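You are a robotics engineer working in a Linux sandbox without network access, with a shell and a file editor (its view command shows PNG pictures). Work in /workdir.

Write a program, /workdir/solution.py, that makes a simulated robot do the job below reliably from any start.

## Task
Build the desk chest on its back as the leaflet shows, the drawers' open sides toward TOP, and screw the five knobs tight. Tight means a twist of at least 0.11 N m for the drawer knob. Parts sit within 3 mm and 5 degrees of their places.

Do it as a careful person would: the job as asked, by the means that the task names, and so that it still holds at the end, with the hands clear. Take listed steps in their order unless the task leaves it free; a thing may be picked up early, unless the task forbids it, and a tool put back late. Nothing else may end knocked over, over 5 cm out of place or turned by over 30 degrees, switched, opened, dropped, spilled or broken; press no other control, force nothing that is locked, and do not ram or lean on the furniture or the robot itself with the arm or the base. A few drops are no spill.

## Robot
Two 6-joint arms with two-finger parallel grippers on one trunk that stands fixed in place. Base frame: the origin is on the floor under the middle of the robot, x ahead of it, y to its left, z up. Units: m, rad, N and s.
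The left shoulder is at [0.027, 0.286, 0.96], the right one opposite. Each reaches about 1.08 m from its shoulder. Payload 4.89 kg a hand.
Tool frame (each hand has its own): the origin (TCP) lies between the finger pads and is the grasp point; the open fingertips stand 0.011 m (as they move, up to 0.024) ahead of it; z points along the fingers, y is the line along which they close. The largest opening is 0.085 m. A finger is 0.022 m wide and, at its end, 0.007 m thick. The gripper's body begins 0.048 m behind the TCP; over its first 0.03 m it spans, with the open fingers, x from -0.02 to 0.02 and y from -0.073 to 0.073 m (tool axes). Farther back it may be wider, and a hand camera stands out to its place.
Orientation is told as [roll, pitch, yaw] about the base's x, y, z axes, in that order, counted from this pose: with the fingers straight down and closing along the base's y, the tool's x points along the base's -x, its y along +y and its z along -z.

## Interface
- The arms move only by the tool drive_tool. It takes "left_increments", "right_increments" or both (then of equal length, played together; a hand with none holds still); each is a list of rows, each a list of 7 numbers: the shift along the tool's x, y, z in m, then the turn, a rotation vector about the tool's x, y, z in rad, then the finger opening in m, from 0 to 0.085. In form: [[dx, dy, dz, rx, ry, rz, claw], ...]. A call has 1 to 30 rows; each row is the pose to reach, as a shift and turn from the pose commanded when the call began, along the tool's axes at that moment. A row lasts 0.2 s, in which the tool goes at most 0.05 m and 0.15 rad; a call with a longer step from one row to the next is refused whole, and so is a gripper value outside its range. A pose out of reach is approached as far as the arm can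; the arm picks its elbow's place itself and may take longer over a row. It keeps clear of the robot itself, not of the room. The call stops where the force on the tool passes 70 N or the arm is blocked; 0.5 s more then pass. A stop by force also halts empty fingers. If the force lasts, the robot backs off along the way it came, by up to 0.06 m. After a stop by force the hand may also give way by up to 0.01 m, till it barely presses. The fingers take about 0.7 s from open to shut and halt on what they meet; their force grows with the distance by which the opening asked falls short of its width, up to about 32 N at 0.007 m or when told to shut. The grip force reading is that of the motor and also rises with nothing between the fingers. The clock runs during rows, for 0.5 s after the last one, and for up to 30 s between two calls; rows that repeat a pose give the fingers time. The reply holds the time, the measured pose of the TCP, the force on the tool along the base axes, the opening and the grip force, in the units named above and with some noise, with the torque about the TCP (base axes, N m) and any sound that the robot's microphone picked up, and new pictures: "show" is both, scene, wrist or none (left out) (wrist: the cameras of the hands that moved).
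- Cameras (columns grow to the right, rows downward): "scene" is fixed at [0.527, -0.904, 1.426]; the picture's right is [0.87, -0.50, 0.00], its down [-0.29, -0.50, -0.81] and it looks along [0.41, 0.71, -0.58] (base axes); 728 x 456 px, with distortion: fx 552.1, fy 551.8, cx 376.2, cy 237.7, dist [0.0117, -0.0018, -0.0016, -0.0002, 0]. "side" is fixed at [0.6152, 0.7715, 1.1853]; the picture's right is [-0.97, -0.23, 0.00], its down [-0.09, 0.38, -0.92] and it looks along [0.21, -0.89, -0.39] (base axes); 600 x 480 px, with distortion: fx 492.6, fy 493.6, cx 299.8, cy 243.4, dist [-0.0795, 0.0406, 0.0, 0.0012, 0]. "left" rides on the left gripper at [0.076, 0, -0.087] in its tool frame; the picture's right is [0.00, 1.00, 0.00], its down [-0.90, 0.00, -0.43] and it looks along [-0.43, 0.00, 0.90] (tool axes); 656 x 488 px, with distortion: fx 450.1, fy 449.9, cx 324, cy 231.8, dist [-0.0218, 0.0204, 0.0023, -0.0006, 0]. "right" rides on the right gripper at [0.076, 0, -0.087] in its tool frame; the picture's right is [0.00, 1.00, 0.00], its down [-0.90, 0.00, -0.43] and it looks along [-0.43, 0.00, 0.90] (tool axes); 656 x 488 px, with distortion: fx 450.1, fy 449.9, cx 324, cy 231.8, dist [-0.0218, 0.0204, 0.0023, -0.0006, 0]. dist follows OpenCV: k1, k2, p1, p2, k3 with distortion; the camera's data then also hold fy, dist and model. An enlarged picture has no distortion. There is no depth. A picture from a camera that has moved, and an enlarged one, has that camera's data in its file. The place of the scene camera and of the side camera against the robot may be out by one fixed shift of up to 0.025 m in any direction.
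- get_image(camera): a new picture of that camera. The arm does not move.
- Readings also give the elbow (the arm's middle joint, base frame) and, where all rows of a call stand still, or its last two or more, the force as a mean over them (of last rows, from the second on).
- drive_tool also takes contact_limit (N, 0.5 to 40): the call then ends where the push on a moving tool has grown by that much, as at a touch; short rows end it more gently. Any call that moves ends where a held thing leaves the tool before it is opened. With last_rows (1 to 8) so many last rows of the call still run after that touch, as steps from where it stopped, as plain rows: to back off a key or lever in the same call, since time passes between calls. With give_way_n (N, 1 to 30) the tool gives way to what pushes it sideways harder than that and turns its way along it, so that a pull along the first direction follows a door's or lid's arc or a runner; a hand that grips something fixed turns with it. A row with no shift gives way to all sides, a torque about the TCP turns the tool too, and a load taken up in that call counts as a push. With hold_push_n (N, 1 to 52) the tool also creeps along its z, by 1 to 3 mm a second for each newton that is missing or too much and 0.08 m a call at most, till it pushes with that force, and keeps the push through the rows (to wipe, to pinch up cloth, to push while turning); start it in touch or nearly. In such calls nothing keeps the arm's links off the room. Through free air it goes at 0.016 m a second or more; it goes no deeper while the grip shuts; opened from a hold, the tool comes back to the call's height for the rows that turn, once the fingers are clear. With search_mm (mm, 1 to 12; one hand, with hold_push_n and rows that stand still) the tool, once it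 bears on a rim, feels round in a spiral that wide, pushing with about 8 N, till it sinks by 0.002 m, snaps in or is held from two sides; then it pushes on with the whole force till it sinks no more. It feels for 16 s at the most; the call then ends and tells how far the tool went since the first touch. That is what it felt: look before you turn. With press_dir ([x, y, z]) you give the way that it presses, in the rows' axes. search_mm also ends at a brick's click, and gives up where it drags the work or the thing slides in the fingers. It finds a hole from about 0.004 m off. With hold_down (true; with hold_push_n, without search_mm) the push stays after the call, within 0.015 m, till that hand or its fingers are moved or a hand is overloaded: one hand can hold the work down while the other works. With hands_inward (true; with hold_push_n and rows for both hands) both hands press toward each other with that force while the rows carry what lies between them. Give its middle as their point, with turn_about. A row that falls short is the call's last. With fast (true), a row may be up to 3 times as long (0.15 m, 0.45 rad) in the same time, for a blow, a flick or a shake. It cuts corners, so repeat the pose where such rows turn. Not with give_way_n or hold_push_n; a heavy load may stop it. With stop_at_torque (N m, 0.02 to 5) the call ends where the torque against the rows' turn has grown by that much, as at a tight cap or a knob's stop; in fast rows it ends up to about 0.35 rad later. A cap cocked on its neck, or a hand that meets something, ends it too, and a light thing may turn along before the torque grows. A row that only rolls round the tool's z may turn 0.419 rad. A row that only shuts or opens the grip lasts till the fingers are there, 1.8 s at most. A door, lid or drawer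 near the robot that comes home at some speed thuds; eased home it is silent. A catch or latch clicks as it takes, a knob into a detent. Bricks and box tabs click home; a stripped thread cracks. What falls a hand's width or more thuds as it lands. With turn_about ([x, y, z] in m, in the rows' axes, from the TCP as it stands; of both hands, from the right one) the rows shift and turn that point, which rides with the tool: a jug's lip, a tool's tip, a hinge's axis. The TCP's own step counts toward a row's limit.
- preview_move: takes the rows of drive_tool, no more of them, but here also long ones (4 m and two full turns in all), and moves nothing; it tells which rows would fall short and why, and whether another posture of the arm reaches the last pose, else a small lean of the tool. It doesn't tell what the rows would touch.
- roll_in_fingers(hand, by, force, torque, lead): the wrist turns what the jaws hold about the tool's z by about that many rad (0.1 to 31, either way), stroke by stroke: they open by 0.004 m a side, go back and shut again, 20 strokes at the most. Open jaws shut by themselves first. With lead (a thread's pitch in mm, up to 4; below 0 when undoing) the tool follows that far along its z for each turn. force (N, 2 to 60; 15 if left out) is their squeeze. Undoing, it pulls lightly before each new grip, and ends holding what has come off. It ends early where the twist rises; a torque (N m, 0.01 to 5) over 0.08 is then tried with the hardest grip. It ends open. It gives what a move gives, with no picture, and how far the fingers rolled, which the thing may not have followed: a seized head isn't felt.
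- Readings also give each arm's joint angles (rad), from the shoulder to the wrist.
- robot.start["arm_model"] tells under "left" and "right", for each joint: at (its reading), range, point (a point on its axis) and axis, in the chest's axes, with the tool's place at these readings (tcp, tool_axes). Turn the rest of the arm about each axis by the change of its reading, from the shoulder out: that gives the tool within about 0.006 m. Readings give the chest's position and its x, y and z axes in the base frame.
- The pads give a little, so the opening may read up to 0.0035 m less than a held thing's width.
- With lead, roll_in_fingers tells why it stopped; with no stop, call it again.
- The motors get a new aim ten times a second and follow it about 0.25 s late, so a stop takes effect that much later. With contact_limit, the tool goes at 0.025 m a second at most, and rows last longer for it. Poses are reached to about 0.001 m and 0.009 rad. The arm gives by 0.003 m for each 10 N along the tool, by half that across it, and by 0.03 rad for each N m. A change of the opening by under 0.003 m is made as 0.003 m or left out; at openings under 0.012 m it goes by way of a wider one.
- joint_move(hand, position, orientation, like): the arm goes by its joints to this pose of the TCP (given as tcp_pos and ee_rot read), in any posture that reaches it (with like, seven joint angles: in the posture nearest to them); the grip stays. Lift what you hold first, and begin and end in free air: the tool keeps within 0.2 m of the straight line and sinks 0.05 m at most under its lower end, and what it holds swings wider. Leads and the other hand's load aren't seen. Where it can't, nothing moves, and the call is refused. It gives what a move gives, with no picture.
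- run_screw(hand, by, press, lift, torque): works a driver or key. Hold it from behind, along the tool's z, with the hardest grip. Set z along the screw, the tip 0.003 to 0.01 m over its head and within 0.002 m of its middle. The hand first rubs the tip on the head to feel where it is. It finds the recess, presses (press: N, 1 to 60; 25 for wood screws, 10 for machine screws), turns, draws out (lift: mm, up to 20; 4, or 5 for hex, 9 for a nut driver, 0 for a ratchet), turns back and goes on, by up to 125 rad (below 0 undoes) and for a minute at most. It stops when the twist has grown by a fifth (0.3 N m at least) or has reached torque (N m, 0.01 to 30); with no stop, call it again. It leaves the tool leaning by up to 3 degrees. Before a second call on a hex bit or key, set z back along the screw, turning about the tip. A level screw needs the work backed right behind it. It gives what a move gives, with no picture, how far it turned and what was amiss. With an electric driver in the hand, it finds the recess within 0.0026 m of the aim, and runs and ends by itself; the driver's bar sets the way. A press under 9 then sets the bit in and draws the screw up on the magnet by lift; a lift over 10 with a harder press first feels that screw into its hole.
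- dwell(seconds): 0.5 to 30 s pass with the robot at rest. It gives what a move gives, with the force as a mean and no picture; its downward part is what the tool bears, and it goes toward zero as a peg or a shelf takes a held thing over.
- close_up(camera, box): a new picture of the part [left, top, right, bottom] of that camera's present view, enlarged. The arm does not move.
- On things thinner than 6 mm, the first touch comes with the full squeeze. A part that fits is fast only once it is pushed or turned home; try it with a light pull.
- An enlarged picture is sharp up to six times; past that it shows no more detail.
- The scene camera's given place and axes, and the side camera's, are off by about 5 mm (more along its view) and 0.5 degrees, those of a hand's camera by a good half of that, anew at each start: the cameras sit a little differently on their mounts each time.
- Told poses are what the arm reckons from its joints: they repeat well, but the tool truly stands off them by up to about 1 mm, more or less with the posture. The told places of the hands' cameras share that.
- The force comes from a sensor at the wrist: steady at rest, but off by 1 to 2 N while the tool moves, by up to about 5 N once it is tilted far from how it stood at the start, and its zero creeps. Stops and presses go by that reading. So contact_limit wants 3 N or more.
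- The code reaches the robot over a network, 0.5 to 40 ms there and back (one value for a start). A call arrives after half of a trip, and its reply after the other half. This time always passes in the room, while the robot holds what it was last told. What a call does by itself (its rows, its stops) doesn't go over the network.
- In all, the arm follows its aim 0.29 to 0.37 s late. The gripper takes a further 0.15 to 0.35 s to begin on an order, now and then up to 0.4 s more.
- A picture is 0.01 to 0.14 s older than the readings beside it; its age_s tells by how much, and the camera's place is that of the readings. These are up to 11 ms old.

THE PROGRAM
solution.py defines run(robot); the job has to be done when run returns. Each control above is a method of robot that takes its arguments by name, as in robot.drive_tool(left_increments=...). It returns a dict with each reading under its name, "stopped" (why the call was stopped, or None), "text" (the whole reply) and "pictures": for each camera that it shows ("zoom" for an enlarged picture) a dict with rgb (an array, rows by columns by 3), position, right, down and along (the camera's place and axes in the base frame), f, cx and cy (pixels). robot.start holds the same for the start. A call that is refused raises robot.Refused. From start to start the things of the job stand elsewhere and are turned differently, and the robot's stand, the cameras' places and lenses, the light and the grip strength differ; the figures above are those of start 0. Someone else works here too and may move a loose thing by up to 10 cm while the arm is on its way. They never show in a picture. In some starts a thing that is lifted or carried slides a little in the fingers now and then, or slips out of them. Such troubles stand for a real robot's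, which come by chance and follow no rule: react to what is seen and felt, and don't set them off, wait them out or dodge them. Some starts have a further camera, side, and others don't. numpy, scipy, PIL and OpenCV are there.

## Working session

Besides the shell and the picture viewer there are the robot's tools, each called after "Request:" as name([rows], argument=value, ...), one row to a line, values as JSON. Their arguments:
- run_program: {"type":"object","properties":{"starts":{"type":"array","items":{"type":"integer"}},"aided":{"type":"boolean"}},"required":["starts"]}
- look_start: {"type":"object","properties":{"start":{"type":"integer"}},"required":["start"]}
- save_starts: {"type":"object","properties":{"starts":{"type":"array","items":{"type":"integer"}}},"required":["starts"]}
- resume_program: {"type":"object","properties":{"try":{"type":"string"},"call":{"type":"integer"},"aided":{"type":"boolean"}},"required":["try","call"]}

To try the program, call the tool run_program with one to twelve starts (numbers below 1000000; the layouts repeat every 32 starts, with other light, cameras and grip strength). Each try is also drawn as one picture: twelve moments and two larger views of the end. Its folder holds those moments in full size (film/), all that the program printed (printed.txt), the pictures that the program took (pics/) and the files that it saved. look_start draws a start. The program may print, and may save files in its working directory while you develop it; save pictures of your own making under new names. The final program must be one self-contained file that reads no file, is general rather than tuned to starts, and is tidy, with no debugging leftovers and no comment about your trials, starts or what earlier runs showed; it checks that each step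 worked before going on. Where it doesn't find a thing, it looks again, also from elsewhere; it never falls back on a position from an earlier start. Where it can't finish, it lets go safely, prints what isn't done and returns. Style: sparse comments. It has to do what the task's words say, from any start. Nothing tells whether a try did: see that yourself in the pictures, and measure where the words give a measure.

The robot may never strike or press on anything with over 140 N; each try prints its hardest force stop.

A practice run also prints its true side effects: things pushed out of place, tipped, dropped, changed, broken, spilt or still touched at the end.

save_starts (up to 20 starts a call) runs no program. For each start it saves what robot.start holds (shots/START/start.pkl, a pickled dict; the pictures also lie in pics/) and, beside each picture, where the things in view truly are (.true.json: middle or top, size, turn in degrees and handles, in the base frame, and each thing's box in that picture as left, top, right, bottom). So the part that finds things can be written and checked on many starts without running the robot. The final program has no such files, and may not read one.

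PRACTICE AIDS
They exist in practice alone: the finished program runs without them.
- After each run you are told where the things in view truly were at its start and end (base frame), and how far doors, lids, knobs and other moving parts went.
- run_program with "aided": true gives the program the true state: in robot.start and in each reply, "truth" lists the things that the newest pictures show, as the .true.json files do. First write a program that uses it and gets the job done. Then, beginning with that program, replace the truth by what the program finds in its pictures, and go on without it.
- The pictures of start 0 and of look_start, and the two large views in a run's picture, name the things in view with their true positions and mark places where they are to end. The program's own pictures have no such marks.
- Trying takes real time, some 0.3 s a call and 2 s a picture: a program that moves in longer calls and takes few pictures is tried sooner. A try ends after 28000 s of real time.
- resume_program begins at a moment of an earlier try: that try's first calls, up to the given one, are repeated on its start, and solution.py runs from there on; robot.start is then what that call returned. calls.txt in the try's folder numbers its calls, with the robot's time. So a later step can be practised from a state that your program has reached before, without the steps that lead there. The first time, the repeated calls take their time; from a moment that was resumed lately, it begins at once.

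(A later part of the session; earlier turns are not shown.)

```bash
cd /workdir && cat src/f_plan.py
```

```text
# ---------------------------------------------------------------- holds and plans

PAD = table(np.linspace(-0.009, 0.009, 5), 0, -np.arange(0.0015, 0.036, 0.004))
QUARTER_TURNS = frame(turn=PI / 2 * np.array([0 * X, X, -X, Y, -Y, 2 * X]))
EXTRA_MOVE, LIFT = 1.0, 0.018

Grip = namedtuple("Grip", "arm pose hold width tool")
Plan = namedtuple("Plan", "cost take put seat meeting", defaults=(None, None))


class Holds(namedtuple("Holds", "pose width lever cost")):
    """Poses of the tool on a shape; the lever leads from the pads to the shape's middle, in the tool's axes."""

    def some(self, index):
        return Holds(*(field[index] for field in self))

    def varied(self, costs, count):
        """The cheapest holds, none much like another."""
        costs, chosen = costs.copy(), []
        while len(chosen) < count and costs.min() < np.inf:
            chosen.append(costs.argmin())
            costs[norm(self.pose - self.pose[chosen[-1]], axis=1) @ (2, 0, 6, 60) < 1] = np.inf
        return np.array(chosen, int)


def holds_at(poses, width, touches, costs):
    levers = -np.einsum("...j,...jk->...k", touches, poses[:, :3, :3])
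    return Holds(poses, np.full(len(poses), width), levers, costs + np.zeros(len(poses)))


def pinches(shape, box, axis):
    """The holds with the pads on the two faces of the box that lie across the axis."""
    axes = box.pose.copy()
    axes[:3, :3] = np.roll(axes[:3, :3], 1 - axis, 1)
    half = np.roll(box.half, 1 - axis)
    width, steps = 2 * half[1], np.clip(half / 5, 0.002, 0.02)
    u, v = (step * np.arange(-n, n + 1) for step, n in zip(steps[::2], ((half + 0.008) // steps)[::2]))
    u, v, angle, flip = table(u, v, np.arange(48) * PI / 24, (0, PI)).T
    tips = axes @ frame(vectors(u, 0, v), vectors(0, angle, 0)) @ upright(0 * Z, flip)
    centres, radii = hand_balls(width, SLACK)
    tips = tips[clearance(carry(backed(tips, fingertip(width)), centres), radii, shape.solids, 0.01) > min(0.002, (OPEN - width) / 2 - 0.001)]
    touching = [clearance(carry(tips, PAD + way * (half[1] - 0.001) * Y)[..., None, :], 0, shape.solids, 0.001) < 0 for way in (-1, 1)]
    share = np.sqrt(touching[0].mean(1) * touching[1].mean(1))
    keep = share > 0.06
    weights = (touching[0] | touching[1])[keep, :, None]
    touches = np.sum(carry(tips[keep], PAD) * weights, 1) / weights.sum(1)
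    return holds_at(backed(tips[keep], fingertip(width)), width, touches, 0.15 / share[keep] + 2 * (width > OPEN - SLACK) + 0.5 * (box is not shape.body))


def stud_holds():
    """A corner of each pad on the stud of a drawer."""
    yaw, pitch = table(np.arange(24) * PI / 12, np.r_[-11:-3, 4:12] / 10).T
    corner = vectors(0.0025 * (1 / np.tan(pitch) - np.tan(pitch)), 0, DRAWER_HEIGHT / 2 + 0.001)
    poses = upright(0 * Z, yaw) @ tool(corner, 0, pitch) @ frame(vectors(0.011 * np.sign(pitch), 0, -fingertip(0.006)))
    return holds_at(poses, 0.006, DRAWER_HEIGHT / 2 * Z, 2)


def knob_holds():
    """Holds on the head; those that cost less than 0.4 are deep and central enough to screw with."""
    pitch, height, aside, bite = table(np.arange(-31, 32) / 10, (0.0035, 0.0015), (-0.003, 0, 0.003), (0.004, 0.006, 0.0085, 0.011)).T
    poses = tool(height[:, None] * Z, 0, pitch) @ frame(vectors(aside, 0, bite - fingertip(KNOB_WIDTH)))
    return holds_at(poses, KNOB_WIDTH, 0.0035 * Z, 60 * (0.011 - bite) + 0.5 * ((aside != 0) | (height < 0.003)))


@lru_cache
def holds_of(shape):
    if shape is KNOB:
        return knob_holds()
    groups = [pinches(shape, shape.body, axis) for axis in range(3) if 2 * shape.body.half[axis] < OPEN + 1e-6]
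    if shape in DRAWERS:
        groups += [pinches(shape, wall, wall.half.argmin()) for wall in shape.solids[:-1] if wall.half.argmin() != 1] + [stud_holds()]
    return Holds(*map(np.concatenate, zip(*groups)))


def effort(tools, levers, room):
    """The cost of a tilted hand, a low camera, a load off its middle and little room."""
    overhang = norm(np.einsum("...jk,...k->...j", tools[..., :2, :3], levers), axis=-1)
    tilt = np.arccos(np.clip(-tools[..., 2, 2], -1, 1))
    costs = tilt ** 2 + np.minimum(tools[..., 2, 0], 0) ** 2 + 150 * overhang ** 2 + 0.0012 / np.clip(room, 0.001, 0.02)
    return np.where(room > 0.0012, costs, np.inf)


@lru_cache
def rests_of(shape):
    """The poses in which the shape can be set down, and what each hold costs in each of them on an open bench."""
    holds, poses, costs = holds_of(shape), [], []
    centres, radii = hand_balls(holds.width, SLACK)
    for turn in QUARTER_TURNS:
        size = abs(turn[:3, :3]) @ shape.body.half
        T = shifted(turn, z=size[2])
        if size[2] < 9 * size.min() and min(corners(box)[:, 2].min() for box in shape.boxes(T)) > -0.001:
            tools = T @ holds.pose
            room = np.min(carry(tools, centres)[..., 2] - radii, 1)
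            poses.append(T)
            costs.append(effort(tools, holds.lever, room * (tools[:, 2, 2] < -0.25)) + 0.04 * size[2] / size.min())
    return np.array(poses), np.array(costs)


def raised(tools, by):
    return shifted(tools, z=np.maximum(by, 0.16 - tools[..., 2, 3]))


def leaning(tools, lean):
    """The tool's poses on a board that is tipped toward the robot, to be within reach."""
    tipped = frame(turn=-lean * Y) @ tools
    tipped[..., :3, 3] = place(tools) - 0.04 * lean * X
    return tipped


def strain(arm, tools, holds, boxes, lift=0.0, fall=0.0):
    """What it costs the arm to work at each pose; the load may be let go as far over its place as it may fall."""
    costs = np.full(tools.shape[:-2], np.inf)
    at = np.array(np.nonzero(tools[..., 2, 2] < 0.1))
    T = tools[tuple(at)]
    spare = np.minimum.reduce([arm.spare(T), arm.spare(raised(backed(T), 0)), arm.spare(shifted(T, z=lift))])
    at, T, spare = at[:, spare > 0.005], T[spare > 0.005], spare[spare > 0.005]
    centres, radii = arm.balls(T, holds.width[at[-1]], SLACK)
    rise = headroom(centres, radii, boxes, 0.003, 0.004, fall) if fall > 0.004 else np.zeros(len(T))
    room = clearance(centres + rise[:, None, None] * Z, radii, boxes, 0.02) * (rise <= fall)
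    shun = sum(3 * (norm(T - tried, axis=1) @ (1, 0, 3, 50) < 1) for tried in arm.failed)
    costs[tuple(at)] = effort(T, holds.lever[at[-1]], room) + 0.004 / spare + 0.02 * arm.posture(T)[1] ** 2 + 8 * rise + shun
    return costs


def ready(shape, T):
    """Drawers and knobs go in only from where they stand upright, as only then are they seen well enough."""
    return T[..., 2, 2] > (0.97 if shape is KNOB or shape in DRAWERS else -2)


class Planner:
    """Chooses how to get a thing into one of the seats: at once, from hand to hand, or by way of a free spot."""

    def __init__(self, bench, thing, seats):
        self.bench, self.thing, self.seats = bench, thing, seats
        self.shape, self.holds, self.boxes = thing.shape, holds_of(thing.shape), bench.boxes(thing)
        self.takes = {arm: self.ways_to_take(arm) for arm in bench.arms}
        self.puts = {arm: np.array([self.put_costs(arm, seat) + 0.3 * rank for rank, seat in enumerate(seats)]) for arm in bench.arms}

    def ways_to_take(self, arm):
        """For each hold: the cost, the thing's pose in the likeness that suits best, and the tool's pose."""
        poses = self.thing.pose @ (SPINS if self.shape is KNOB else self.shape.turns)
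        tools = poses[:, None] @ self.holds.pose
        turned_over = 0.5 * (np.arange(len(poses))[:, None] > 0) * (self.shape is not KNOB)
        costs = strain(arm, tools, self.holds, self.boxes, 0.04) + turned_over
        if self.shape in BOARDS and abs(self.thing.pose[0, 1]) > 0.95:
            for lean in np.arange(0.04, 0.3, 0.03):
                if costs.min() > 2 + 20 * lean:
                    tipped = leaning(poses[:, None] @ self.holds.pose, lean)
                    others = strain(arm, tipped, self.holds, self.boxes, 0.04) + turned_over + 20 * lean
                    tools[others < costs], costs = tipped[others < costs], np.minimum(others, costs)
        best = costs.argmin(0), np.arange(costs.shape[1])
        return costs[best] + self.holds.cost, poses[best[0]], tools[best]

    def put_costs(self, arm, seat):
        if self.shape is not KNOB:
            tools = seat.pose @ self.holds.pose
            costs = strain(arm, tools, self.holds, self.boxes, self.shape.guide + 0.025, self.shape.guide / 3)
            slack_grip = 160 * self.shape.body.half.max() * self.holds.cost ** 2
            return np.where((tools[:, 2, 2] < -0.4) & (self.holds.width > 0.008), costs + slack_grip, np.inf)
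        costs = np.full(len(self.holds.cost), np.inf)
        for k in np.nonzero((self.holds.cost < 0.4) & (self.holds.pose[:, 2, 2] < -0.69) & (self.holds.pose[:, 0, 2] >= 0))[0]:
            low, high = sweep(arm, seat.pose, self.holds.pose[k], self.boxes)
            if high - low > 1.2:
                costs[k] = 1.5 / (high - low)
        return costs

    def take(self, arm, k):
        _, poses, tools = self.takes[arm]
        return Grip(arm, poses[k], self.holds.pose[k], self.holds.width[k], tools[k])

    def grip_at(self, arm, k, pose):
        return Grip(arm, pose, self.holds.pose[k], self.holds.width[k], pose @ self.holds.pose[k])

    def direct(self):
        for arm in self.bench.arms:
            costs = self.takes[arm][0] + self.puts[arm]
            n, k = np.unravel_index(costs.argmin(), costs.shape)
            if self.thing.sure and ready(self.shape, self.thing.pose):
                yield Plan(costs[n, k], self.take(arm, k), self.grip_at(arm, k, self.seats[n].pose), self.seats[n])

    def by_way_of_bench(self):
        holds, (rests, rest_costs) = self.holds, rests_of(self.shape)
        puts = {arm: costs.min(0) + holds.cost for arm, costs in self.puts.items()}
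        to_come = np.full(len(rests), 20.0)

        def onward(n, put):
            """What it costs to go on from a rest with each hold: into the seat or by another rest."""
            others = np.delete(rest_costs + to_come[:, None], n, 0).min(0) + holds.cost + EXTRA_MOVE
            return np.minimum(others, put) if ready(self.shape, rests[n]) else others

        for n in 4 * list(range(len(rests))):
            to_come[n] = min(20, np.min(rest_costs[n] + onward(n, np.minimum(*puts.values()))))
        options = [(self.takes[arm][0] + rest_costs[n] + to_come[n], arm, n) for arm in self.bench.arms for n in range(len(rests))]
        for hoped, arm, n in sorted(options, key=lambda option: option[0].min())[:4]:
            first = holds.varied(hoped, 5)
            poses, costs = self.bench.free_spots(self.thing, rests[n])
            if not len(first) or not len(poses):
                continue
            costs = costs[:, None] + strain(arm, poses[:, None] @ holds.pose[first], holds.some(first), self.boxes, 0.04) + self.takes[arm][0][first]
            poses, costs = poses[costs.min(1) < np.inf], costs[costs.min(1) < np.inf]
            after = np.full(len(poses), 30.0)
            for other, put in puts.items():
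                later = onward(n, put)
                second = holds.varied(rest_costs[n] + later, 8)
                if len(second):
                    again = strain(other, poses[:, None] @ holds.pose[second], holds.some(second), self.boxes, 0.04) + later[second]
                    after = np.minimum(after, again.min(1))
            if len(poses):
                costs += after[:, None] + EXTRA_MOVE
                spot, k = np.unravel_index(costs.argmin(), costs.shape)
                yield Plan(costs[spot, k], self.take(arm, first[k]), self.grip_at(arm, first[k], poses[spot]))

    def hand_to_hand(self):
        holds, middle = self.holds, np.mean([arm.base for arm in self.bench.arms], 0)
        x, z, yaw, tilt = table((0.58, 0.66), (0.13, 0.17, 0.21), np.arange(8) * PI / 4, (0, 0.8, -0.8)).T
        meetings = upright(vectors(middle[0] + x, middle[1], z), yaw) @ frame(turn=vectors(tilt, 0, 0))
        meetings = meetings[clearance(carry(meetings, self.shape.core), 0, self.boxes) > 0.03]
        for giver, taker in itertools.permutations(self.bench.arms):
            puts = self.puts[taker].min(0) + holds.cost
            first, second = holds.varied(self.takes[giver][0], 12), holds.varied(puts, 60)
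            if not (len(first) and len(second) and len(meetings)):
                continue
            tools = meetings[:, None] @ holds.pose[first], meetings[:, None] @ holds.pose[second]
            gives = strain(giver, tools[0], holds.some(first), self.boxes) + self.takes[giver][0][first]
            gets = strain(taker, tools[1], holds.some(second), self.boxes) + puts[second]
            costs = gives[:, :, None] + gets[:, None] + 10 * meetings[:, 2, 3, None, None]
            for m, a, b in np.transpose(np.unravel_index(np.argsort(costs, None)[:20000], costs.shape)):
                if costs[m, a, b] == np.inf:
                    break
                one, radii = giver.balls(tools[0][m, a], holds.width[first[a]], 0.02)
                other, _ = taker.balls(tools[1][m, b], holds.width[second[b]], 0.02)
                apart = norm(one[:, None] - other, axis=-1) - radii[:, None] - radii
                if apart.min() > 0.02 and giver.side * (one[-3, 1] - other[-3, 1]) > 0.25:
                    seat = self.seats[self.puts[taker][:, second[b]].argmin()]
                    yield Plan(costs[m, a, b] + EXTRA_MOVE, self.take(giver, first[a]), self.grip_at(taker, second[b], seat.pose), seat, meetings[m])
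                    break

    def passable(self, plan):
        """Whether the hand has a way to the thing, and on with it."""
        take, arm = plan.take, plan.take.arm
        over = plan.meeting if plan.meeting is not None else shifted(plan.put.pose, z=0.025 + self.shape.guide * bool(plan.seat))
        if self.shape is KNOB and plan.seat:
            over = upright(place(over), arm.heading(place(over)))
        if (arm.route(arm.goal, backed(take.tool), self.bench.boxes()) is None or
                arm.route(shifted(take.tool, z=LIFT), over @ take.hold, self.boxes, carry(inv(take.hold), self.shape.core), take.width) is None):
            arm.failed.append(take.tool)
            return False
        return True

    def best(self, aside=False):
        plans = []
        for ways, enough in [(self.by_way_of_bench, 0)] if aside else [(self.direct, 4), (self.by_way_of_bench, 9), (self.hand_to_hand, 0)]:
            if ways != self.hand_to_hand or self.shape is SIDE or self.shape in BOARDS:
                plans += [plan for plan in ways() if plan.cost < np.inf]
            if any(plan.cost < enough for plan in plans):
                break
        return min(plans, key=lambda plan: plan.cost, default=None)


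def plan_move(bench, thing, seats, aside):
    for _ in range(6):
        planner = Planner(bench, thing, seats)
        plan = planner.best(aside)
        if plan is None or planner.passable(plan):
            return plan
    return None


def sweep(arm, seat, hold, boxes):
    """The widest range of yaws through which the hand can turn a knob that sits there."""
    yaws = arm.heading(place(seat)) + np.arange(-2.55, 2.56, 0.15)
    tools = upright(place(seat), yaws) @ hold
    free = (np.minimum(arm.spare(tools), arm.spare(shifted(tools, z=0.03))) > 0.01) & (arm.room(tools, KNOB_WIDTH, boxes, SLACK) > 0.002)
    run = max((list(run) for able, run in itertools.groupby(range(len(yaws)), free.__getitem__) if able), key=len, default=[0])
    return yaws[run[0]], yaws[run[-1]]
```

```bash
cd /workdir && cat src/h_moves.py src/j_job.py
```

```text
# ---------------------------------------------------------------- taking and putting

NUDGES = np.array([(0, 0), (1.5, 0), (-1.5, 0), (0, 1.5), (0, -1.5), (1.5, 1.5), (-1.5, -1.5), (1.5, -1.5), (-1.5, 1.5),
                   (3, 0), (-3, 0), (0, 3), (0, -3)]) / 1000


def in_pads(T):
    """The part of a small move that is left once the pads have centred and squared what is between them."""
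    return frame(place(T) * (1, 0, 1), turn_of(T) * Y)


def squeeze_in(arm, T):
    """Gets the fingers round a thing as wide as they open: one goes down beside it and pushes, then the other follows."""
    def at(aside, short, roll):
        return T @ frame((0, aside - OPEN / 2, 0.011 - short), roll * X) @ frame((0, OPEN / 2, -0.011))

    arm.move(at(-0.003, 0.03, -0.08))
    if arm.move(at(-0.003, 0.006, -0.08), step=0.005, contact_limit=8):
        return True
    arm.move(at(0.002, 0.006, -0.08), step=0.001)
    arm.move(at(0.0036, 0.006, 0), swing=0.01, stay=2)
    return arm.move(at(0.0036, 0, 0), step=0.001, contact_limit=12)


def close_on(arm, thing, grip, T):
    """Goes in with open fingers and grips."""
    opening = arm.claw
    arm.move(backed(T))
    touched = squeeze_in(arm, T) if grip.width > OPEN - SLACK else arm.move(T, step=0.005, contact_limit=10)
    miss = inv(T) @ arm.pose
    if not touched or miss[2, 3] > -0.003:
        if touched:
            arm.move(shifted(arm.goal, z=0.001))
            miss = inv(T) @ arm.pose
        arm.grip(0)
        if -0.004 < arm.gap - grip.width < 0.003:
            arm.load, arm.hold, arm.width = thing, grip.hold @ in_pads(miss), grip.width
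            return
        arm.grip(opening)
    arm.move(backed(arm.goal), step=0.01)
    raise Trouble(f"the fingers did not get hold of a {thing.shape.name}")


def opening_at(arm, T, width, boxes):
    return min(OPEN, width + next((slack for slack in (0.02, 0.015) if arm.room(T, width, boxes, slack) > 0.003), SLACK))


def take(bench, thing, grip, lift=True):
    arm, shape = bench.clear_for(grip.arm), thing.shape
    arm.travel(backed(grip.tool), bench.boxes(), claw=opening_at(arm, grip.tool, grip.width, bench.boxes(thing)), stay=2)
    scene = Scene([arm.look()], bench.known(thing))
    freedom = (0.0003, 0.0003, 0, 0, 0, 0 if shape is KNOB else 0.005)
    seen = scene.refine(shape, grip.pose, freedom, level_axes(grip.pose), (8, 6, 4, 3, 2))
    if scene.tally(shape.edges, seen)[1] > 0.04 and scene.score(shape, seen) < 0.25:
        thing.lost = True
        raise Trouble(f"a {shape.name} is no longer where it was")
    close_on(arm, thing, grip, seen @ inv(grip.pose) @ grip.tool)
    if lift and arm.move(shifted(arm.goal, z=LIFT), step=0.005, contact_limit=35):
        arm.move(shifted(arm.goal, z=-0.002))
        let_go(bench, arm)
        raise Trouble(f"a {shape.name} is stuck")


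def regard(bench, arm):
    """Sees with both cameras how the load sits in the fingers. Tells whether it is where it was thought to be."""
    views = [arm.look(), bench.parked.watch(arm)]
    shape, scene, hand = arm.load.shape, Scene(views, bench.known(arm.load)), views[0].tool
    x, z, turn = table(np.arange(-6, 7) * 0.002, np.arange(-2, 12) * 0.002, np.arange(-18, 19) * 0.02).T
    poses = hand @ frame(vectors(x, 0, z), vectors(0, turn, 0)) @ inv(arm.hold)
    fits = [scene.refine(shape, T, (0.002, 0.0005, 0.002, 0.003, 0.03, 0.003), arm.hold)
            for T in [hand @ inv(arm.hold), *scene.best(shape.edges[::3], poses, 3)]]
    scores = [scene.match(shape.edges, T) - 0.05 * (k > 0) for k, T in enumerate(fits)]
    moved = in_pads(inv(fits[np.argmax(scores)] @ arm.hold) @ hand)
    slip = max(norm(place(moved)), norm(turn_of(moved)) * norm(shape.body.half))
    if max(scores) > 0.3 and slip > 0.001 or max(scores) > 0.25 and slip > 0.002:
        arm.hold = arm.hold @ moved
    return max(scores) > 0.25 and slip < 0.002


def let_go(bench, arm):
    thing, arm.load = arm.load, None
    thing.pose = arm.pose @ inv(arm.hold)
    arm.grip(opening_at(arm, arm.pose, arm.width, bench.boxes(thing)))
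    arm.move(backed(arm.goal), step=0.012)


def bring(bench, arm, T):
    """Carries the load to a little over T."""
    arm.travel(shifted(T, z=0.025) @ arm.hold, bench.boxes(arm.load), stay=2)
    regard(bench, arm)


def set_down(bench, arm, T):
    bring(bench, arm, T)
    arm.move(shifted(T, z=0.008) @ arm.hold, step=0.01)
    arm.move(shifted(T, z=-0.008) @ arm.hold, step=0.003, contact_limit=4)
    let_go(bench, arm)


def unload(bench, arm):
    """Sets the load down on the best free spot, however it is held."""
    holds, options = holds_at(arm.hold[None], arm.width, place(arm.hold)[None], 0), []
    for rest in rests_of(arm.load.shape)[0]:
        poses, costs = bench.free_spots(arm.load, rest)
        costs = costs + strain(arm, poses[:, None] @ holds.pose, holds, bench.boxes(arm.load))[:, 0]
        options += [(costs.min(), poses[costs.argmin()])] if len(costs) else []
    set_down(bench, arm, min(options, key=lambda option: option[0])[1])


def hand_over(bench, giver, grip, meeting):
    thing, taker = giver.load, grip.arm
    bring(bench, giver, shifted(meeting, z=-0.025))
    giver.settle(meeting @ giver.hold, 0.12)
    thing.pose = giver.pose @ inv(giver.hold)
    bench.parked = None
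    centres, radii = giver.balls(giver.pose, giver.width)
    boxes = bench.boxes() + [Box(frame(centre), np.full(3, 0.7 * radius)) for centre, radius in zip(centres, radii)]
    taker.travel(backed(thing.pose @ grip.hold), boxes, claw=min(OPEN, grip.width + 0.025))
    close_on(taker, thing, grip, thing.pose @ grip.hold)
    let_go(bench, giver)
    bench.clear_for(taker)


def spiral(T, size):
    shares = np.arange(1, 21) / 20
    return list(shifted(T, size * shares * np.cos(5 * PI * shares), size * shares * np.sin(5 * PI * shares)))


def enter(arm, T, guide, lever):
    """Lowers the load into the mouth of its guides, rubbing it about where it bears on them. Tells whether it went in."""
    arm.settle(shifted(T, z=guide + 0.004), lever)
    arm.rest(6)
    weight, moment = arm.force[2], arm.wrist_moment

    def bears():
        tipping = lever > 0.075 and abs((arm.wrist_moment - moment) @ T[:3, 1]) > 0.09
        return tipping or arm.force[2] - weight > np.clip(0.15 / lever, 1.5, 5)

    for depth in np.arange(0.002, min(guide, 0.009), 0.002):
        low = shifted(T, z=guide - depth)
        arm.move(low, step=0.002, stay=4)
        for size in (0.0015, 0.0028):
            if bears():
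                arm.drive(spiral(low, size) + [low] * 6)
        if bears():
            return False
    return True


def slide(arm, T, press):
    """Pushes the load down its guides, yielding to them sideways."""
    for limit in (8, 12):
        drift = place(arm.pose) - place(arm.goal)
        T = shifted(T, *drift[:2] * (abs(drift[:2]) > 0.0007))
        arm.move(shifted(T, z=-press), step=0.005, contact_limit=limit)
        left = arm.pose[2, 3] - T[2, 3]
        arm.move(shifted(T, z=left + 0.001))
        if left < 0.0025:
            break


def put_in(bench, arm, seat):
    """Slides the load into its seat. Where the fingers have no room, it glides the last bit by itself."""
    thing, guide = arm.load, seat.shape.guide
    bring(bench, arm, shifted(seat.pose, z=guide))
    for x, y in NUDGES:
        T = shifted(seat.pose, x, y) @ arm.hold
        entered = enter(arm, T, guide, norm(seat.shape.body.half[:2]))
        if regard(bench, arm) and entered:
            early, = headroom(*arm.balls(T[None], arm.width, SLACK), bench.boxes(thing), 0.003, 0.001, guide / 2)
            slide(arm, shifted(T, z=early), 0 if early else 0.005)
            return let_go(bench, arm)
        arm.move(shifted(T, z=guide + 0.012), step=0.004)
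    raise Trouble(f"the {seat.name} does not go in")


def press_home(bench, thing):
    """Presses with a fingertip on the higher end of a thing that may stand proud in its guides."""
    ends = carry(thing.pose @ thing.shape.body.pose, table((-0.7, 0.7), 0, (-1, 1)) * thing.shape.body.half)
    x, y, z = ends[ends[:, 2].argmax()]
    arm = bench.nearer((x, y, z))
    yaw, pitch = table(arm.heading((x, y)) + np.array([0, 0.5, -0.5]), (0, -0.2, -0.4, -0.6)).T
    tools = shifted(backed(tool((x, y, RIM), yaw, pitch), fingertip(0)), z=-0.011 * np.sin(pitch))
    T = tools[np.argmax(np.minimum(arm.spare(shifted(tools, z=z - RIM + 0.03)), arm.spare(tools)).clip(max=0.02) + 0.001 * pitch)]
    arm.travel(shifted(T, z=z - RIM + 0.025), bench.boxes(), claw=0)
    arm.move(shifted(T, z=-0.004), step=0.005, contact_limit=15)
    arm.move(shifted(arm.goal, z=0.04))


# ---------------------------------------------------------------- the job

PATIENCE = 20


class Job:
    def __init__(self, robot):
        self.bench, self.focus = Bench(robot), None

    def open_seats(self):
        return [seat for step in STEPS for seat in step if not any(thing.seat is seat for thing in self.bench.things)]

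    def get_bearings(self):
        views = [view for arm in self.bench.arms for view in self.bench.locate_station(arm)]
        self.bench.leaflet = find_leaflet(views)
        self.bench.survey()

    def in_the_way(self, thing, seats):
        """A stray thing that lies on this one or over its seats."""
        poses = shifted(np.array([seat.pose for seat in seats])[:, None], z=np.arange(0, 0.1, 0.01)).reshape(-1, 4, 4)
        points = carry(np.r_[poses, shifted(thing.pose, z=np.array([0.006, 0.015]))], thing.shape.core)
        strays = [other for other in self.bench.things if not (other is thing or other.seat or other.lost)]
        return next((other for other in sorted(strays, key=lambda other: -other.pose[2, 3])
                     if clearance(points, 0, other.shape.boxes(other.pose)).min() < 0), None)

    def finish(self, thing, seat):
        """Makes sure that a thing in its guides is home."""
        for _ in range(3):
            if self.bench.confirm(thing, seat):
                return
            if thing.shape in (SIDE, KNOB):
                break
            press_home(self.bench, thing)
        thing.lost = True
        raise Trouble(f"the {seat.name} is not home")

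    def carry_out(self, thing, plan):
        bench = self.bench
        try:
            if plan.seat and thing.shape is KNOB:
                screw_on(bench, thing, plan)
            else:
                take(bench, thing, plan.take)
                if plan.meeting is not None:
                    hand_over(bench, plan.take.arm, plan.put, plan.meeting)
                put_in(bench, plan.put.arm, plan.seat) if plan.seat else set_down(bench, plan.put.arm, plan.put.pose)
        except Dropped:
            if thing.shape is not KNOB and plan.seat and norm(place(thing.pose - plan.seat.pose)[:2]) < 0.02:
                thing.lost = False
                thing.lost = not bench.confirm(thing, plan.seat)
            raise
        except Trouble:
            plan.take.arm.failed.append(plan.take.tool)
            raise
        if plan.seat:
            self.finish(thing, plan.seat)

    def advance(self):
        """Makes one move toward filling a seat of the first step that is not finished."""
        bench, waiting = self.bench, self.open_seats()
        seats = next(seats for step in STEPS if (seats := [seat for seat in step if seat in waiting]))
        things = [thing for thing in bench.things if not thing.seat and not thing.lost and set(thing.seats) & set(seats)]
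        if seats[0].shape is KNOB or seats[0].shape in DRAWERS:
            things.sort(key=lambda thing: norm(place(thing.pose)[:2]))
        for thing in things:
            self.focus = thing
            own = [seat for seat in thing.seats if seat in seats]
            begun = [seat for seat in own if guided(thing, seat)]
            if begun and thing.shape is not KNOB:
                return self.finish(thing, begun[0])
            own = begun or own[:1 if thing.shape is KNOB else 5]
            stray = self.in_the_way(thing, own)
            if stray:
                self.focus, thing, own = stray, stray, [seat for seat in stray.seats if seat in waiting]
            bench.study(thing)
            plan = plan_move(bench, thing, own, aside=bool(stray))
            if plan:
                return self.carry_out(thing, plan)
        raise Trouble(f"there is no way to get at the {seats[0].name}")

    def free_hands(self):
        """Sets down what the hands still hold."""
        for arm in self.bench.arms:
            try:
                if arm.load:
                    unload(self.bench, arm)
            except Trouble:
                if arm.load:
                    arm.move(shifted(arm.goal, z=-carry(arm.pose @ inv(arm.hold), arm.load.shape.core)[:, 2].min()), contact_limit=4)
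                    let_go(self.bench, arm)

    def take_stock(self):
        self.free_hands()
        if self.focus and not self.focus.seat:
            self.bench.review(place(self.focus.pose))
        self.bench.find_lost()

    def work(self):
        """Goes on until the chest is built, or many moves in a row have filled no seat."""
        self.get_bearings()
        fewest, moves, unsure = math.inf, 0, False
        while self.open_seats() and moves < PATIENCE:
            try:
                self.take_stock() if unsure else self.advance()
                unsure = False
            except Trouble as trouble:
                print("Trouble:", trouble)
                unsure = True
            moves = moves + 1 if len(self.open_seats()) >= fewest else 0
            fewest = min(fewest, len(self.open_seats()))


def run(robot):
    job = Job(robot)
    for step in [job.work, job.free_hands] + [partial(job.bench.park, arm) for arm in job.bench.arms]:
        try:
            step()
        except Trouble as trouble:
            print("Stopped:", trouble)
    missing = [seat.name for seat in job.open_seats()]
    print("Not done: " + ", ".join(missing) if missing else "The chest is built and its knobs are tight.")
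```

```bash
cd /workdir && cat src/g_bench.py src/i_knobs.py
```

```text
# ---------------------------------------------------------------- what is where

class Seat:
    def __init__(self, name, shape, x, y, yaw=0.0, turn=0):
        self.name, self.shape = name, shape
        self.pose = upright((x, y, RIM + shape.height / 2 * (1 if shape is KNOB else -1)), yaw) @ HALF_TURNS[turn]


class Thing:
    """While it is lost, its pose only tells where to begin the search. A drawer is sure once its open side was seen."""

    def __init__(self, seats, pose, lost=False):
        self.shape, self.seats, self.seat = seats[0].shape, seats, None
        self.found_at(pose)
        self.lost = lost

    def found_at(self, pose):
        self.pose, self.lost, self.sure = pose, False, self.shape not in DRAWERS


CELLS = [(WIDE, 0.026, 0.061), (WIDE, 0.026, -0.061), (SMALL, -0.037, 0.081), (SMALL, -0.037, 0), (SMALL, -0.037, -0.081)]
STEPS = [
    [Seat("right side", SIDE, 0, -0.1235), Seat("left side", SIDE, 0, 0.1235, turn=1)],
    [Seat("floor", FLOOR, 0.0575, 0, PI / 2), Seat("top", TOP, -0.0685, 0, PI / 2), Seat("shelf", SHELF, -0.0055, 0, PI / 2)],
    [Seat("right divider", DIVIDER, -0.037, -0.0405), Seat("left divider", DIVIDER, -0.037, 0.0405),
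     Seat("lower divider", DIVIDER, 0.026, 0)],
    [Seat("right foot", FOOT, 0.0865, -0.1235), Seat("left foot", FOOT, 0.0865, 0.1235)],
    [Seat(f"drawer {k}", shape, x, y, -PI / 2) for k, (shape, x, y) in enumerate(CELLS, 1)],
    [Seat(f"knob {k}", KNOB, x, y) for k, (_, x, y) in enumerate(CELLS, 1)],
]
RACK_SLOTS = [(-0.1095, 0.365), (-0.1095, 0.420), (0.011, 0.320), (0.061, 0.320), (0.111, 0.320),
              (-0.064, 0.206), (-0.064, 0.258), (-0.064, 0.310), (-0.159, 0.225), (-0.159, 0.295)]
LOOSE_AREA = np.array([0.03, -0.22, 0]), (0.3, 0.42)
SURVEY = [(-0.08, -0.05, 0.3, 1.3), (0.08, -0.15, 0.5, 1.25), (-0.02, -0.42, 0, 1.3), (0.12, -0.42, -0.3, 1.1), (0, -0.25, -0.7, 1.15)]
ROUND = [(0, 1.45), (-0.55, 0.9), (-1.1, 1.2), (0, 0.85), (0.55, 1.15), (1.1, 0.9), (1.5, 1.25)]
WALL = block((0.36, 0.45), (-0.9, 0.9), (0, 0.8))


class Bench:
    """The two arms, and what is known to stand on the bench."""

    def __init__(self, robot):
        self.arms = self.left, self.right = Arm(robot, "left"), Arm(robot, "right")
        self.parked, self.leaflet, self.things = None, None, []
        for seat, (x, y) in zip(itertools.chain(*STEPS), RACK_SLOTS):
            self.things.append(Thing([seat], frame((x, y, 0.004 + seat.shape.height / 2) - place(seat.pose)) @ seat.pose))
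        for step in STEPS[-2:]:
            self.things += [Thing([other for other in step if other.shape is seat.shape], frame(LOOSE_AREA[0]), True) for seat in step]

    def known(self, but=None):
        things = [(thing.shape, thing.pose) for thing in self.things if not thing.lost and thing is not but]
        return things + ([] if self.leaflet is None else [(LEAFLET, self.leaflet)])

    def boxes(self, but=None):
        unseen = [block((0.14, 0.4), (-0.65, 0.6), (0, 0.26))] if self.leaflet is None else []
        return FIXTURES + [WALL] + unseen + [box for shape, T in self.known(but) for box in shape.boxes(T)]

    def lost(self):
        return sorted((thing for thing in self.things if thing.lost), key=lambda thing: -norm(thing.shape.body.half))

    def free_spots(self, thing, rest):
        """Poses on the open bench for a thing that lies as in rest, and what each costs."""
        x, y, yaw = table(np.arange(-0.2, 0.11, 0.025), np.arange(-0.56, 0.56, 0.04), np.arange(8) * PI / 4).T
        poses = upright(vectors(x, y, 0), yaw) @ rest
        points = carry(poses, thing.shape.core)
        room = clearance(points, 0.004, self.boxes(thing)[1:], 0.07)
        inside = np.min(BENCH.half[:2] - abs(points[..., :2] - place(BENCH.pose)[:2]), (1, 2))
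        way = sum(norm(place(poses) - place(T), axis=1) for T in (thing.pose, thing.pose, thing.seats[0].pose))
        way += 6 * (norm(poses - thing.pose, axis=1) @ (1, 1, 1, 10) < 1)
        free = (room > 0.012) & (inside > 0.04)
        return poses[free], 0.015 / room[free] + (0.1 if thing.shape is KNOB else 0.03) / inside[free] + 0.5 * way[free]

    def park(self, arm):
        """Takes the hand out of the way, to where its camera overlooks the station."""
        x, y, z = carry(inv(arm.station), arm.shoulder + (0.47, 0.03 * arm.side, 0.08))
        arm.travel(tool((x, y, z), math.atan2(-y, -x), -0.7), self.boxes(), claw=OPEN, stay=2)

    def clear_for(self, arm):
        other = self.left if arm is self.right else self.right
        if other is not self.parked:
            self.park(other)
        self.parked = other
        return arm

    def nearer(self, point):
        return self.clear_for(min(self.arms, key=lambda arm: norm(point - arm.base) + 0.1 * (arm is self.parked)))

    def look(self, arm, target, distance, swing, dip, screens=()):
        """A view from about the wanted direction, or from the nearest one that is in reach and open; if there is one."""
        tries = table((0, 0.3, -0.3, 0.6, -0.6, 1, -1), (0, -0.15, 0.15, -0.3, 0.3, -0.45), (0, 0.05, 0.1, 0.2, 0.3))
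        poses = np.array([camera_pose(target, distance + extra, arm.heading(target) + swing + aside, dip + steeper)
                          for aside, steeper, extra in tries])
        rays = carry(poses, (0.076, 0, -0.087)) - target
        costs = abs(tries) @ (1, 2, 4) + 1.5 * np.any([ray_hits(box, target, rays) < 1 for box in screens], 0)
        boxes = self.boxes()
        able = (arm.spare(poses) > 0.015) & (arm.room(poses, OPEN, boxes + [BLANKET], far=0.04) > 0.03)
        for T in poses[able][np.argsort(costs[able], kind="stable")]:
            if arm.route(arm.goal, T, boxes) is not None:
                arm.travel(T, boxes, claw=OPEN, stay=2)
                return [arm.look()]
        return []

    def look_round(self, centre, distance, sides, thing=None):
        arm = self.nearer(centre)
        screens = [box for shape, T in self.known(thing) for box in shape.boxes(T)] if thing else ()
        return [view for swing, dip in sides for view in self.look(arm, centre, distance, swing, dip, screens)]

    def locate_station(self, arm):
        """Finds the station, then measures it and the hand's camera from many sides. Gives the views."""
        self.clear_for(arm)
        for view in (view for y in (0, 0.15, -0.15, 0.3, -0.3) for view in self.look(arm, y * Y, 0.6, -arm.heading(y * Y), 1.15)):
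            score, found = spot_station(view)
            if score > 0.5:
                arm.station = arm.station @ found
                break
        else:
            raise Trouble("the back panel is not to be seen")
        views, good, middle = [], 0, np.array([-0.02, 0.04 + 0.06 * arm.side, PANEL_TOP])
        for farther in (0, 0.04):
            for swing, dip, distance in ((0, 1.1, 0.36), (0.6, 0.85, 0.42), (1.2, 1.25, 0.3), (0.5, 1.5, 0.28), (-0.1, 0.8, 0.36),
                                         (-0.5, 1.45, 0.4), (-1.2, 1.2, 0.3), (-0.7, 0.9, 0.34)):
                views += self.look(arm, middle, distance + farther, swing, dip)
                good = fit_frames(arm, views, 0.015 if good < 10 else 0.008)
            if fit_frames(arm, views, 0.004) >= 28:
                arm.cast = colour_cast(views)
                return views
        raise Trouble("the screws of the jig are not to be seen")

    def check(self, thing, views):
        """Fits a thing's pose anew. If the views show that it is not there, it counts as lost."""
        scene, shape = Scene(views, self.known(thing)), thing.shape
        if scene.tally(shape.edges, thing.pose)[1] > 0.08:
            T = scene.knob_at(place(thing.pose)) if shape is KNOB and not thing.seat else scene.refine(shape, thing.pose)
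            thing.lost = scene.score(shape, T) < (0.3 if thing.seat else 0.4)
            if thing.seat and (thing.lost or not sits(T, thing.seat)):
                thing.seat = None
            if not thing.lost and not thing.seat:
                thing.pose = T
        return not thing.lost

    def locate_stud(self, arm, seat):
        """The foot of the stud over a cell, if its drawer is home."""
        front, eyes, studs = place(seat.pose) * (1, 1, 0) + RIM * Z, [], []
        for view in (view for swing in (-0.5, 0.5, 0, 1, -1) for view in self.look(arm, front, 0.22, swing, 1.1)):
            stud = find_stud(view, front)
            if stud is not None:
                eyes.append(view.eye)
                studs.append(stud)
                slopes = (np.array(eyes) - studs)[:, :2] / (np.array(eyes) - studs)[:, 2:]
                slopes -= slopes.mean(0)
                if norm(slopes) > 0.2:
                    rise = -np.sum(slopes * (np.array(studs) - front)[:, :2]) / np.sum(slopes ** 2)
                    if abs(rise) < 0.0025:
                        return np.mean(studs, 0)
        return None

    def confirm(self, thing, seat):
        """Looks whether the thing is home in the seat, and notes it."""
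        thing.seat, thing.pose, before = seat, seat.pose, thing.pose
        top = place(seat.pose) * (1, 1, 0) + RIM * Z
        if thing.shape not in DRAWERS:
            self.check(thing, self.look_round(top, 0.2 + norm(thing.shape.body.half), [(-0.5, 1.0), (0.5, 1.0)]))
        elif self.locate_stud(self.nearer(top), seat) is None:
            thing.seat = None
        if not thing.seat and thing.pose is seat.pose:
            thing.pose = before
        return bool(thing.seat)

    def study(self, thing):
        """Looks closely at a thing before it is taken; for a drawer, until its open side is clear."""
        shape, views = thing.shape, []
        target = place(thing.pose) + 0.6 * (abs(thing.pose[2, :3]) @ shape.body.half) * Z
        ahead = self.nearer(target).heading(target)
        first = np.clip(wrap(2 * (math.atan2(thing.pose[1, 1], thing.pose[0, 1]) - ahead)) / 2, -0.9, 0.9)
        distance = 0.2 + norm(shape.body.half)
        for sides in [(first, 0.9), (first - math.copysign(1, first), 1.1)], [(first, 0.7)], [(1.2, 0.8)], [(-1.2, 0.8)]:
            views += self.look_round(target, distance, sides, thing)
            if not self.check(thing, views):
                raise Trouble(f"a {shape.name} is no longer where it was")
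            if shape not in DRAWERS or not ready(shape, thing.pose):
                return
            scene = Scene(views, self.known(thing))
            votes = scene.open_side(shape, thing.pose)
            if votes >= 2 - thing.sure or votes <= -2:
                thing.pose, thing.sure = scene.refine(shape, thing.pose @ HALF_TURNS[0 if votes > 0 else 3]), True
                return
        if not thing.sure:
            thing.pose = scene.variant(shape, thing.pose)

    def survey(self):
        """Looks over the loose drawers and knobs, and finds those that stand on the bench."""
        arm = self.clear_for(self.right)
        views = [view for x, y, heading, dip in SURVEY
                 for view in self.look(arm, np.array([x, y, 0]), 0.5, heading - arm.heading((x, y)), dip)]
        for thing in self.things[len(RACK_SLOTS):]:
            if not thing.lost and not thing.seat:
                self.check(thing, views)
        for shape in (WIDE, SMALL, KNOB):
            missing, scene = [thing for thing in self.lost() if thing.shape is shape], Scene(views, self.known())
            if missing:
                if shape is KNOB:
                    poses = map(scene.knob_at, scene.brass_spots(*LOOSE_AREA, 0.02))
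                else:
                    poses = [scene.variant(shape, scene.refine(shape, T)) for T in scene.standing_drawers(shape, *LOOSE_AREA)]
                for score, T in scene.ranked(shape, poses):
                    if missing and score > (0.45 if shape is KNOB else 0.55) and Scene([], self.known()).fits(shape, T):
                        missing.pop().found_at(T)

    def search(self, views, centre):
        """Searches the views for what is lost, and makes sure of it from close by."""
        for thing in self.lost():
            for score, T in Scene(views, self.known()).search(thing.shape, centre, 0.17)[:1]:
                if score > 0.35:
                    size = norm(thing.shape.body.half)
                    scene = Scene(self.look_round(place(T), 0.2 + size, ROUND[::2], thing), self.known())
                    score, T = max([(scene.score(thing.shape, T), T)] + scene.search(thing.shape, place(T), 0.03 + size), key=lambda pair: pair[0])
                    if score > 0.48:
                        thing.found_at(T)

    def review(self, centre):
        """Looks at a place from many sides, checks what should be there and searches for what is lost."""
        centre = np.array([*centre[:2], 0.03])
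        views = self.look_round(centre, 0.38, ROUND)
        self.search(views, centre)
        firm = any(thing.seat and thing.shape in BOARDS for thing in self.things)
        near = [thing for thing in self.things
                if not (thing.lost or firm and thing.seat) and norm(place(thing.pose) - centre) < 0.25]
        if not all([self.check(thing, views) for thing in near]):
            self.search(views, centre)

    def find_lost(self):
        """Searches the whole bench, beginning where the thing was last seen."""
        if any(thing.shape is KNOB or thing.shape in DRAWERS for thing in self.lost()):
            self.survey()
        for thing in self.lost():
            centres = table((-0.12, 0.1), np.arange(-0.5, 0.51, 0.2), 0)
            for centre in [place(thing.pose), *sorted(centres, key=lambda centre: norm(centre - place(thing.pose)))]:
                if thing.lost:
                    self.review(centre)


def sits(T, seat):
    """Whether a thing at T is home."""
    miss = inv(seat.pose) @ T
    swing = math.acos(min(1, miss[2, 2])) if seat.shape is KNOB else norm(turn_of(miss))
    return norm(place(miss)) < 0.003 and swing < (0.3 if seat.shape is KNOB else 0.07)


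def guided(thing, seat):
    """Whether the thing is on its way into the seat."""
    misses = inv(seat.pose) @ thing.pose @ (SPINS if seat.shape is KNOB else seat.shape.turns)
    depth = 0.0075 if seat.shape is KNOB else max(seat.shape.guide - 0.004, 0.0025)
    return any(norm(miss[:2, 3]) < 0.005 and abs(miss[2, 3]) < depth and norm(turn_of(miss)) < 0.15 for miss in misses)


# ---------------------------------------------------------------- the knobs

LEAD = 0.001
LOOSE = KNOB_WIDTH + SLACK
TIGHT = 0.11


def set_on(bench, arm, home):
    """Feels the drawer's front with the knob, then lowers the knob until it sinks over the stud."""
    beside = home @ frame(-0.016 * X)
    bring(bench, arm, shifted(beside, z=0.003))
    arm.move(shifted(beside, z=0.007) @ arm.hold, step=0.01)
    if not arm.move(shifted(beside, z=-0.008) @ arm.hold, step=0.002, contact_limit=5):
        raise Trouble("a knob does not touch the drawer")
    arm.hold = shifted(arm.hold, z=(arm.pose @ inv(arm.hold))[2, 3] - home[2, 3])
    arm.move(*(shifted(T, z=STUD + 0.008) @ arm.hold for T in (beside, home)), step=0.01, stay=2)
    scene, knob = Scene([arm.look()], bench.known(arm.load)), arm.pose @ inv(arm.hold)
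    seen = scene.refine(KNOB, knob, (0.002, 0, 0, 0, 0, 0), slacks=(12, 8, 5, 3, 2))
    if scene.match(KNOB.edges, seen) > 0.3:
        arm.hold = inv(seen) @ arm.pose
    for x, y in NUDGES * 0.8:
        top = shifted(home, x, y, STUD)
        arm.settle(shifted(top, z=0.004) @ arm.hold)
        arm.move(shifted(top, z=-0.0045) @ arm.hold, step=0.0012, stay=3)
        if (arm.pose @ inv(arm.hold))[2, 3] < top[2, 3] - 0.0015:
            return
        arm.move(shifted(top, z=0.005) @ arm.hold)
    raise Trouble("a knob does not find its stud")


def tighten(arm, pose_at, yaw):
    """With the fingers round the seated knob, turns it in small steps until it clearly bears enough torque."""
    free, twists = [], []
    for _ in range(5):
        arm.rest(3)
        free.append(arm.moment[2])
    arm.grip(0)
    for step in range(1, 16):
        arm.drive([pose_at(yaw - 0.035 * step)] * 3)
        twists.append(arm.moment[2] - np.mean(free))
        if any(np.sum(twists[-count:]) / count > TIGHT + margin for count, margin in ((2, 0.1), (5, 0.05), (10, 0.02))):
            return True
    return False


def screw(arm, home, usual_hold, low, high):
    """Turns the knob down stroke by stroke between the two yaws; tells whether it got tight."""
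    x, y, start = place(arm.pose @ inv(arm.hold))
    turn = 0.0

    def pose_at(yaw, ahead=0.0):
        return upright((x, y, max(home[2, 3], start - (turn + ahead) * LEAD / 2 / PI) - 0.001), yaw) @ arm.hold

    def yaw_now():
        return (low + high) / 2 + wrap(yaw_of(arm.pose @ inv(arm.hold)) - (low + high) / 2)

    def arc(start, end, swing):
        return np.linspace(start, end, 2 + int(abs(end - start) / swing))[1:]

    while turn < 55 and abs(arm.gap - KNOB_WIDTH) < 0.003:
        first, free = yaw_now(), arm.moment[2]
        yaws = arc(first, low, 0.14 if turn + first - low < 33 else 0.1)
        stopped = arm.drive([pose_at(yaw, first - yaw) for yaw in yaws], stop_at_torque=0.16) or arm.moment[2] - free > 0.1
        last = yaw_now()
        turn += max(first - last, 0.3)
        arm.hold = usual_hold
        back = [arm.goal] + [shifted(pose_at(yaw), z=0.001) for yaw in arc(last, high, 0.3)]
        arm.drive(back + back[-1:] * 3, claw=[LOOSE] * (len(back) + 2) + [LOOSE if stopped else 0], fast=True)
        if stopped and tighten(arm, pose_at, high):
            return True
    return False


def screw_on(bench, thing, plan):
    arm = bench.clear_for(plan.take.arm)
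    low, high = sweep(arm, plan.seat.pose, plan.take.hold, bench.boxes(thing))
    begun = guided(thing, plan.seat)
    stud = place(thing.pose if begun else plan.seat.pose) * (1, 1, 0) + RIM * Z
    if norm((stud - place(thing.pose))[:2]) > 0.025:
        stud = bench.locate_stud(arm, plan.seat)
    if stud is None:
        raise Trouble(f"the stud for the {plan.seat.name} is not to be seen")
    home = upright(stud + KNOB.height / 2 * Z, np.clip(arm.heading(stud), low + 0.5, high))
    if begun:
        pose = shifted(home, z=max(thing.pose[2, 3] - home[2, 3], 0))
        take(bench, thing, plan.take._replace(pose=pose, tool=pose @ plan.take.hold), lift=False)
    else:
        take(bench, thing, plan.take)
        set_on(bench, arm, home)
    tight = screw(arm, home, plan.take.hold, low, high)
    let_go(bench, arm)
    if not tight:
        raise Trouble("a knob does not get tight")
```

```bash
cd /workdir && grep -n "" runs/038_start79/log.txt | sed -n '/regard 210/,/CRASH/p' | cut -c1-260 | head -20; cat src/x4.py
```

```text
577: regard 210 True s0.63/0.63 d[-0.3  0.4  0.3][  0 -12   1]  truth[0 0 0] y46.0 t179
578:    614 l t1066 2 T[-0.1623  0.1072  0.0338][ 1.21  0.5  -2.09] e [ 0.2 -0.3 -0.2 -3.9 -1.2  3. ] F [-1.8  2.5  0.2] M [-0.21 -0.02 -0.31] b-0.07 g 0.0563 m0.250 
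579:    615 l t1068 6 T[-0.1623  0.1073  0.0258][ 1.21  0.5  -2.09] e [ 0.2 -0.2  7.8 -3.2 -0.5  2.8] F [-1.7  2.3  1.2] M [-0.18  0.01 -0.27] b0.05 g 0.0563 m0.248 in row 6 (left hand): the force on the tool changed by as much as w
580:    616 l t1069 1 T[-0.1624  0.1074  0.0258][ 1.21  0.5  -2.09] e [ 0.1 -0.1  0.  -3.2 -0.6  2.7] F [-1.7  2.6  0.6] M [-0.2  -0.01 -0.3 ] b-0.01 g 0.0763 m0.248 
581:    617 l t1070 5 T[-0.1677  0.1018  0.0301][ 1.21  0.5  -2.09] e [ 25.5  25.  -20.6  -3.9  -1.3   1. ] F [-1.4  2.4  0.3] M [-0.15  0.   -0.26] b-0.02 g 0.0763 m0.250 
582:TROUBLE the left arm fell short
583:    618 l t1072 23 T[-0.1678  0.1018  0.0319][ 1.21  0.5  -2.09] e [  -16.7   -18.6  -268.7   830.4   141.5 -1818.6] F [-1.6  2.1  0.4] M [-0.14 -0.02 -0.26] b-0.01 g 0.0851 m0.251 
584:    619 l t1073 23 T[-0.1679  0.1019  0.1017][ 1.21  0.5  -2.09] e [  -16.8   -18.6  -198.9   830.    148.1 -1823.8] F [-1.1  3.   0. ] M [-0.17 -0.04 -0.3 ] b0.01 g 0.0851 m0.259 
585:    620 l t1073 21 T[-0.1678  0.1018  0.1014][ 1.21  0.5  -2.09] e [  -16.7   -18.7  -199.2   832.1   148.3 -1822. ] F [-1.4  2.8  0. ] M [-0.17 -0.06 -0.31] b-0.01 g 0.0851 m0.259 
586:    621 l t1074 21 T[-0.1678  0.1018  0.1013][ 1.21  0.5  -2.09] e [  -16.7   -18.7  -199.3   832.8   146.7 -1824.5] F [-1.5  2.7  0.1] M [-0.17 -0.06 -0.31] b-0.00 g 0.0851 m0.259 
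587:    622 l t1075 21 T[-0.1678  0.1018  0.1013][ 1.21  0.5  -2.09] e [  -16.7   -18.7  -199.3   832.3   147.5 -1822.7] F [-1.5  2.9  0. ] M [-0.18 -0.06 -0.32] b-0.01 g 0.0851 m0.259 
588:    623 l t1076 21 T[-0.1678  0.1018  0.1014][ 1.21  0.5  -2.09] e [  -16.7   -18.7  -199.2   832.3   147.5 -1822.7] F [-1.4  2.8  0.3] M [-0.19 -0.03 -0.3 ] b-0.00 g 0.0851 m0.259 
589:    624 l t1077 21 T[-0.1678  0.1018  0.1013][ 1.21  0.5  -2.09] e [  -16.7   -18.7  -199.3   832.3   147.5 -1822.7] F [-1.5  2.8  0. ] M [-0.17 -0.07 -0.32] b-0.00 g 0.0851 m0.259 
590:    625 l t1078 21 T[-0.1678  0.1018  0.1014][ 1.21  0.5  -2.09] e [  -16.7   -18.7  -199.2   832.3   147.5 -1822.7] F [-1.4  2.8  0.1] M [-0.18 -0.05 -0.32] b-0.01 g 0.0851 m0.259 
591:    626 l t1078 21 T[-0.1678  0.1018  0.1013][ 1.21  0.5  -2.09] e [  -16.7   -18.7  -199.3   832.3   147.5 -1822.7] F [-1.3  2.8  0. ] M [-0.17 -0.04 -0.3 ] b-0.02 g 0.0851 m0.259 
592:CRASH Traceback (most recent call last):
DROP.update({k: 0.25 for k in ('side', 'floor', 'top', 'shelf', 'divider', 'foot')}, most=99)
@hook(Job, 'advance')
def _(old, self):
    n = len(self.open_seats())
    ALL['same'] = ALL.get('same', 0) + 1 if n >= ALL.get('few', 99) else 0
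    ALL['few'] = min(n, ALL.get('few', 99))
    if n <= 10 or ALL['same'] > 7: raise RuntimeError('enough %d' % n)
    return old(self)
@hook(Bench, 'review')
def _(old, self, centre):
    ALL['rev'] = ALL.get('rev', 0) + 1 if ALL.get('revn') == ALL.get('few') else 0
    ALL['revn'] = ALL.get('few')
    if ALL['rev'] > 9: raise RuntimeError('enough reviews')
    return old(self, centre)
```

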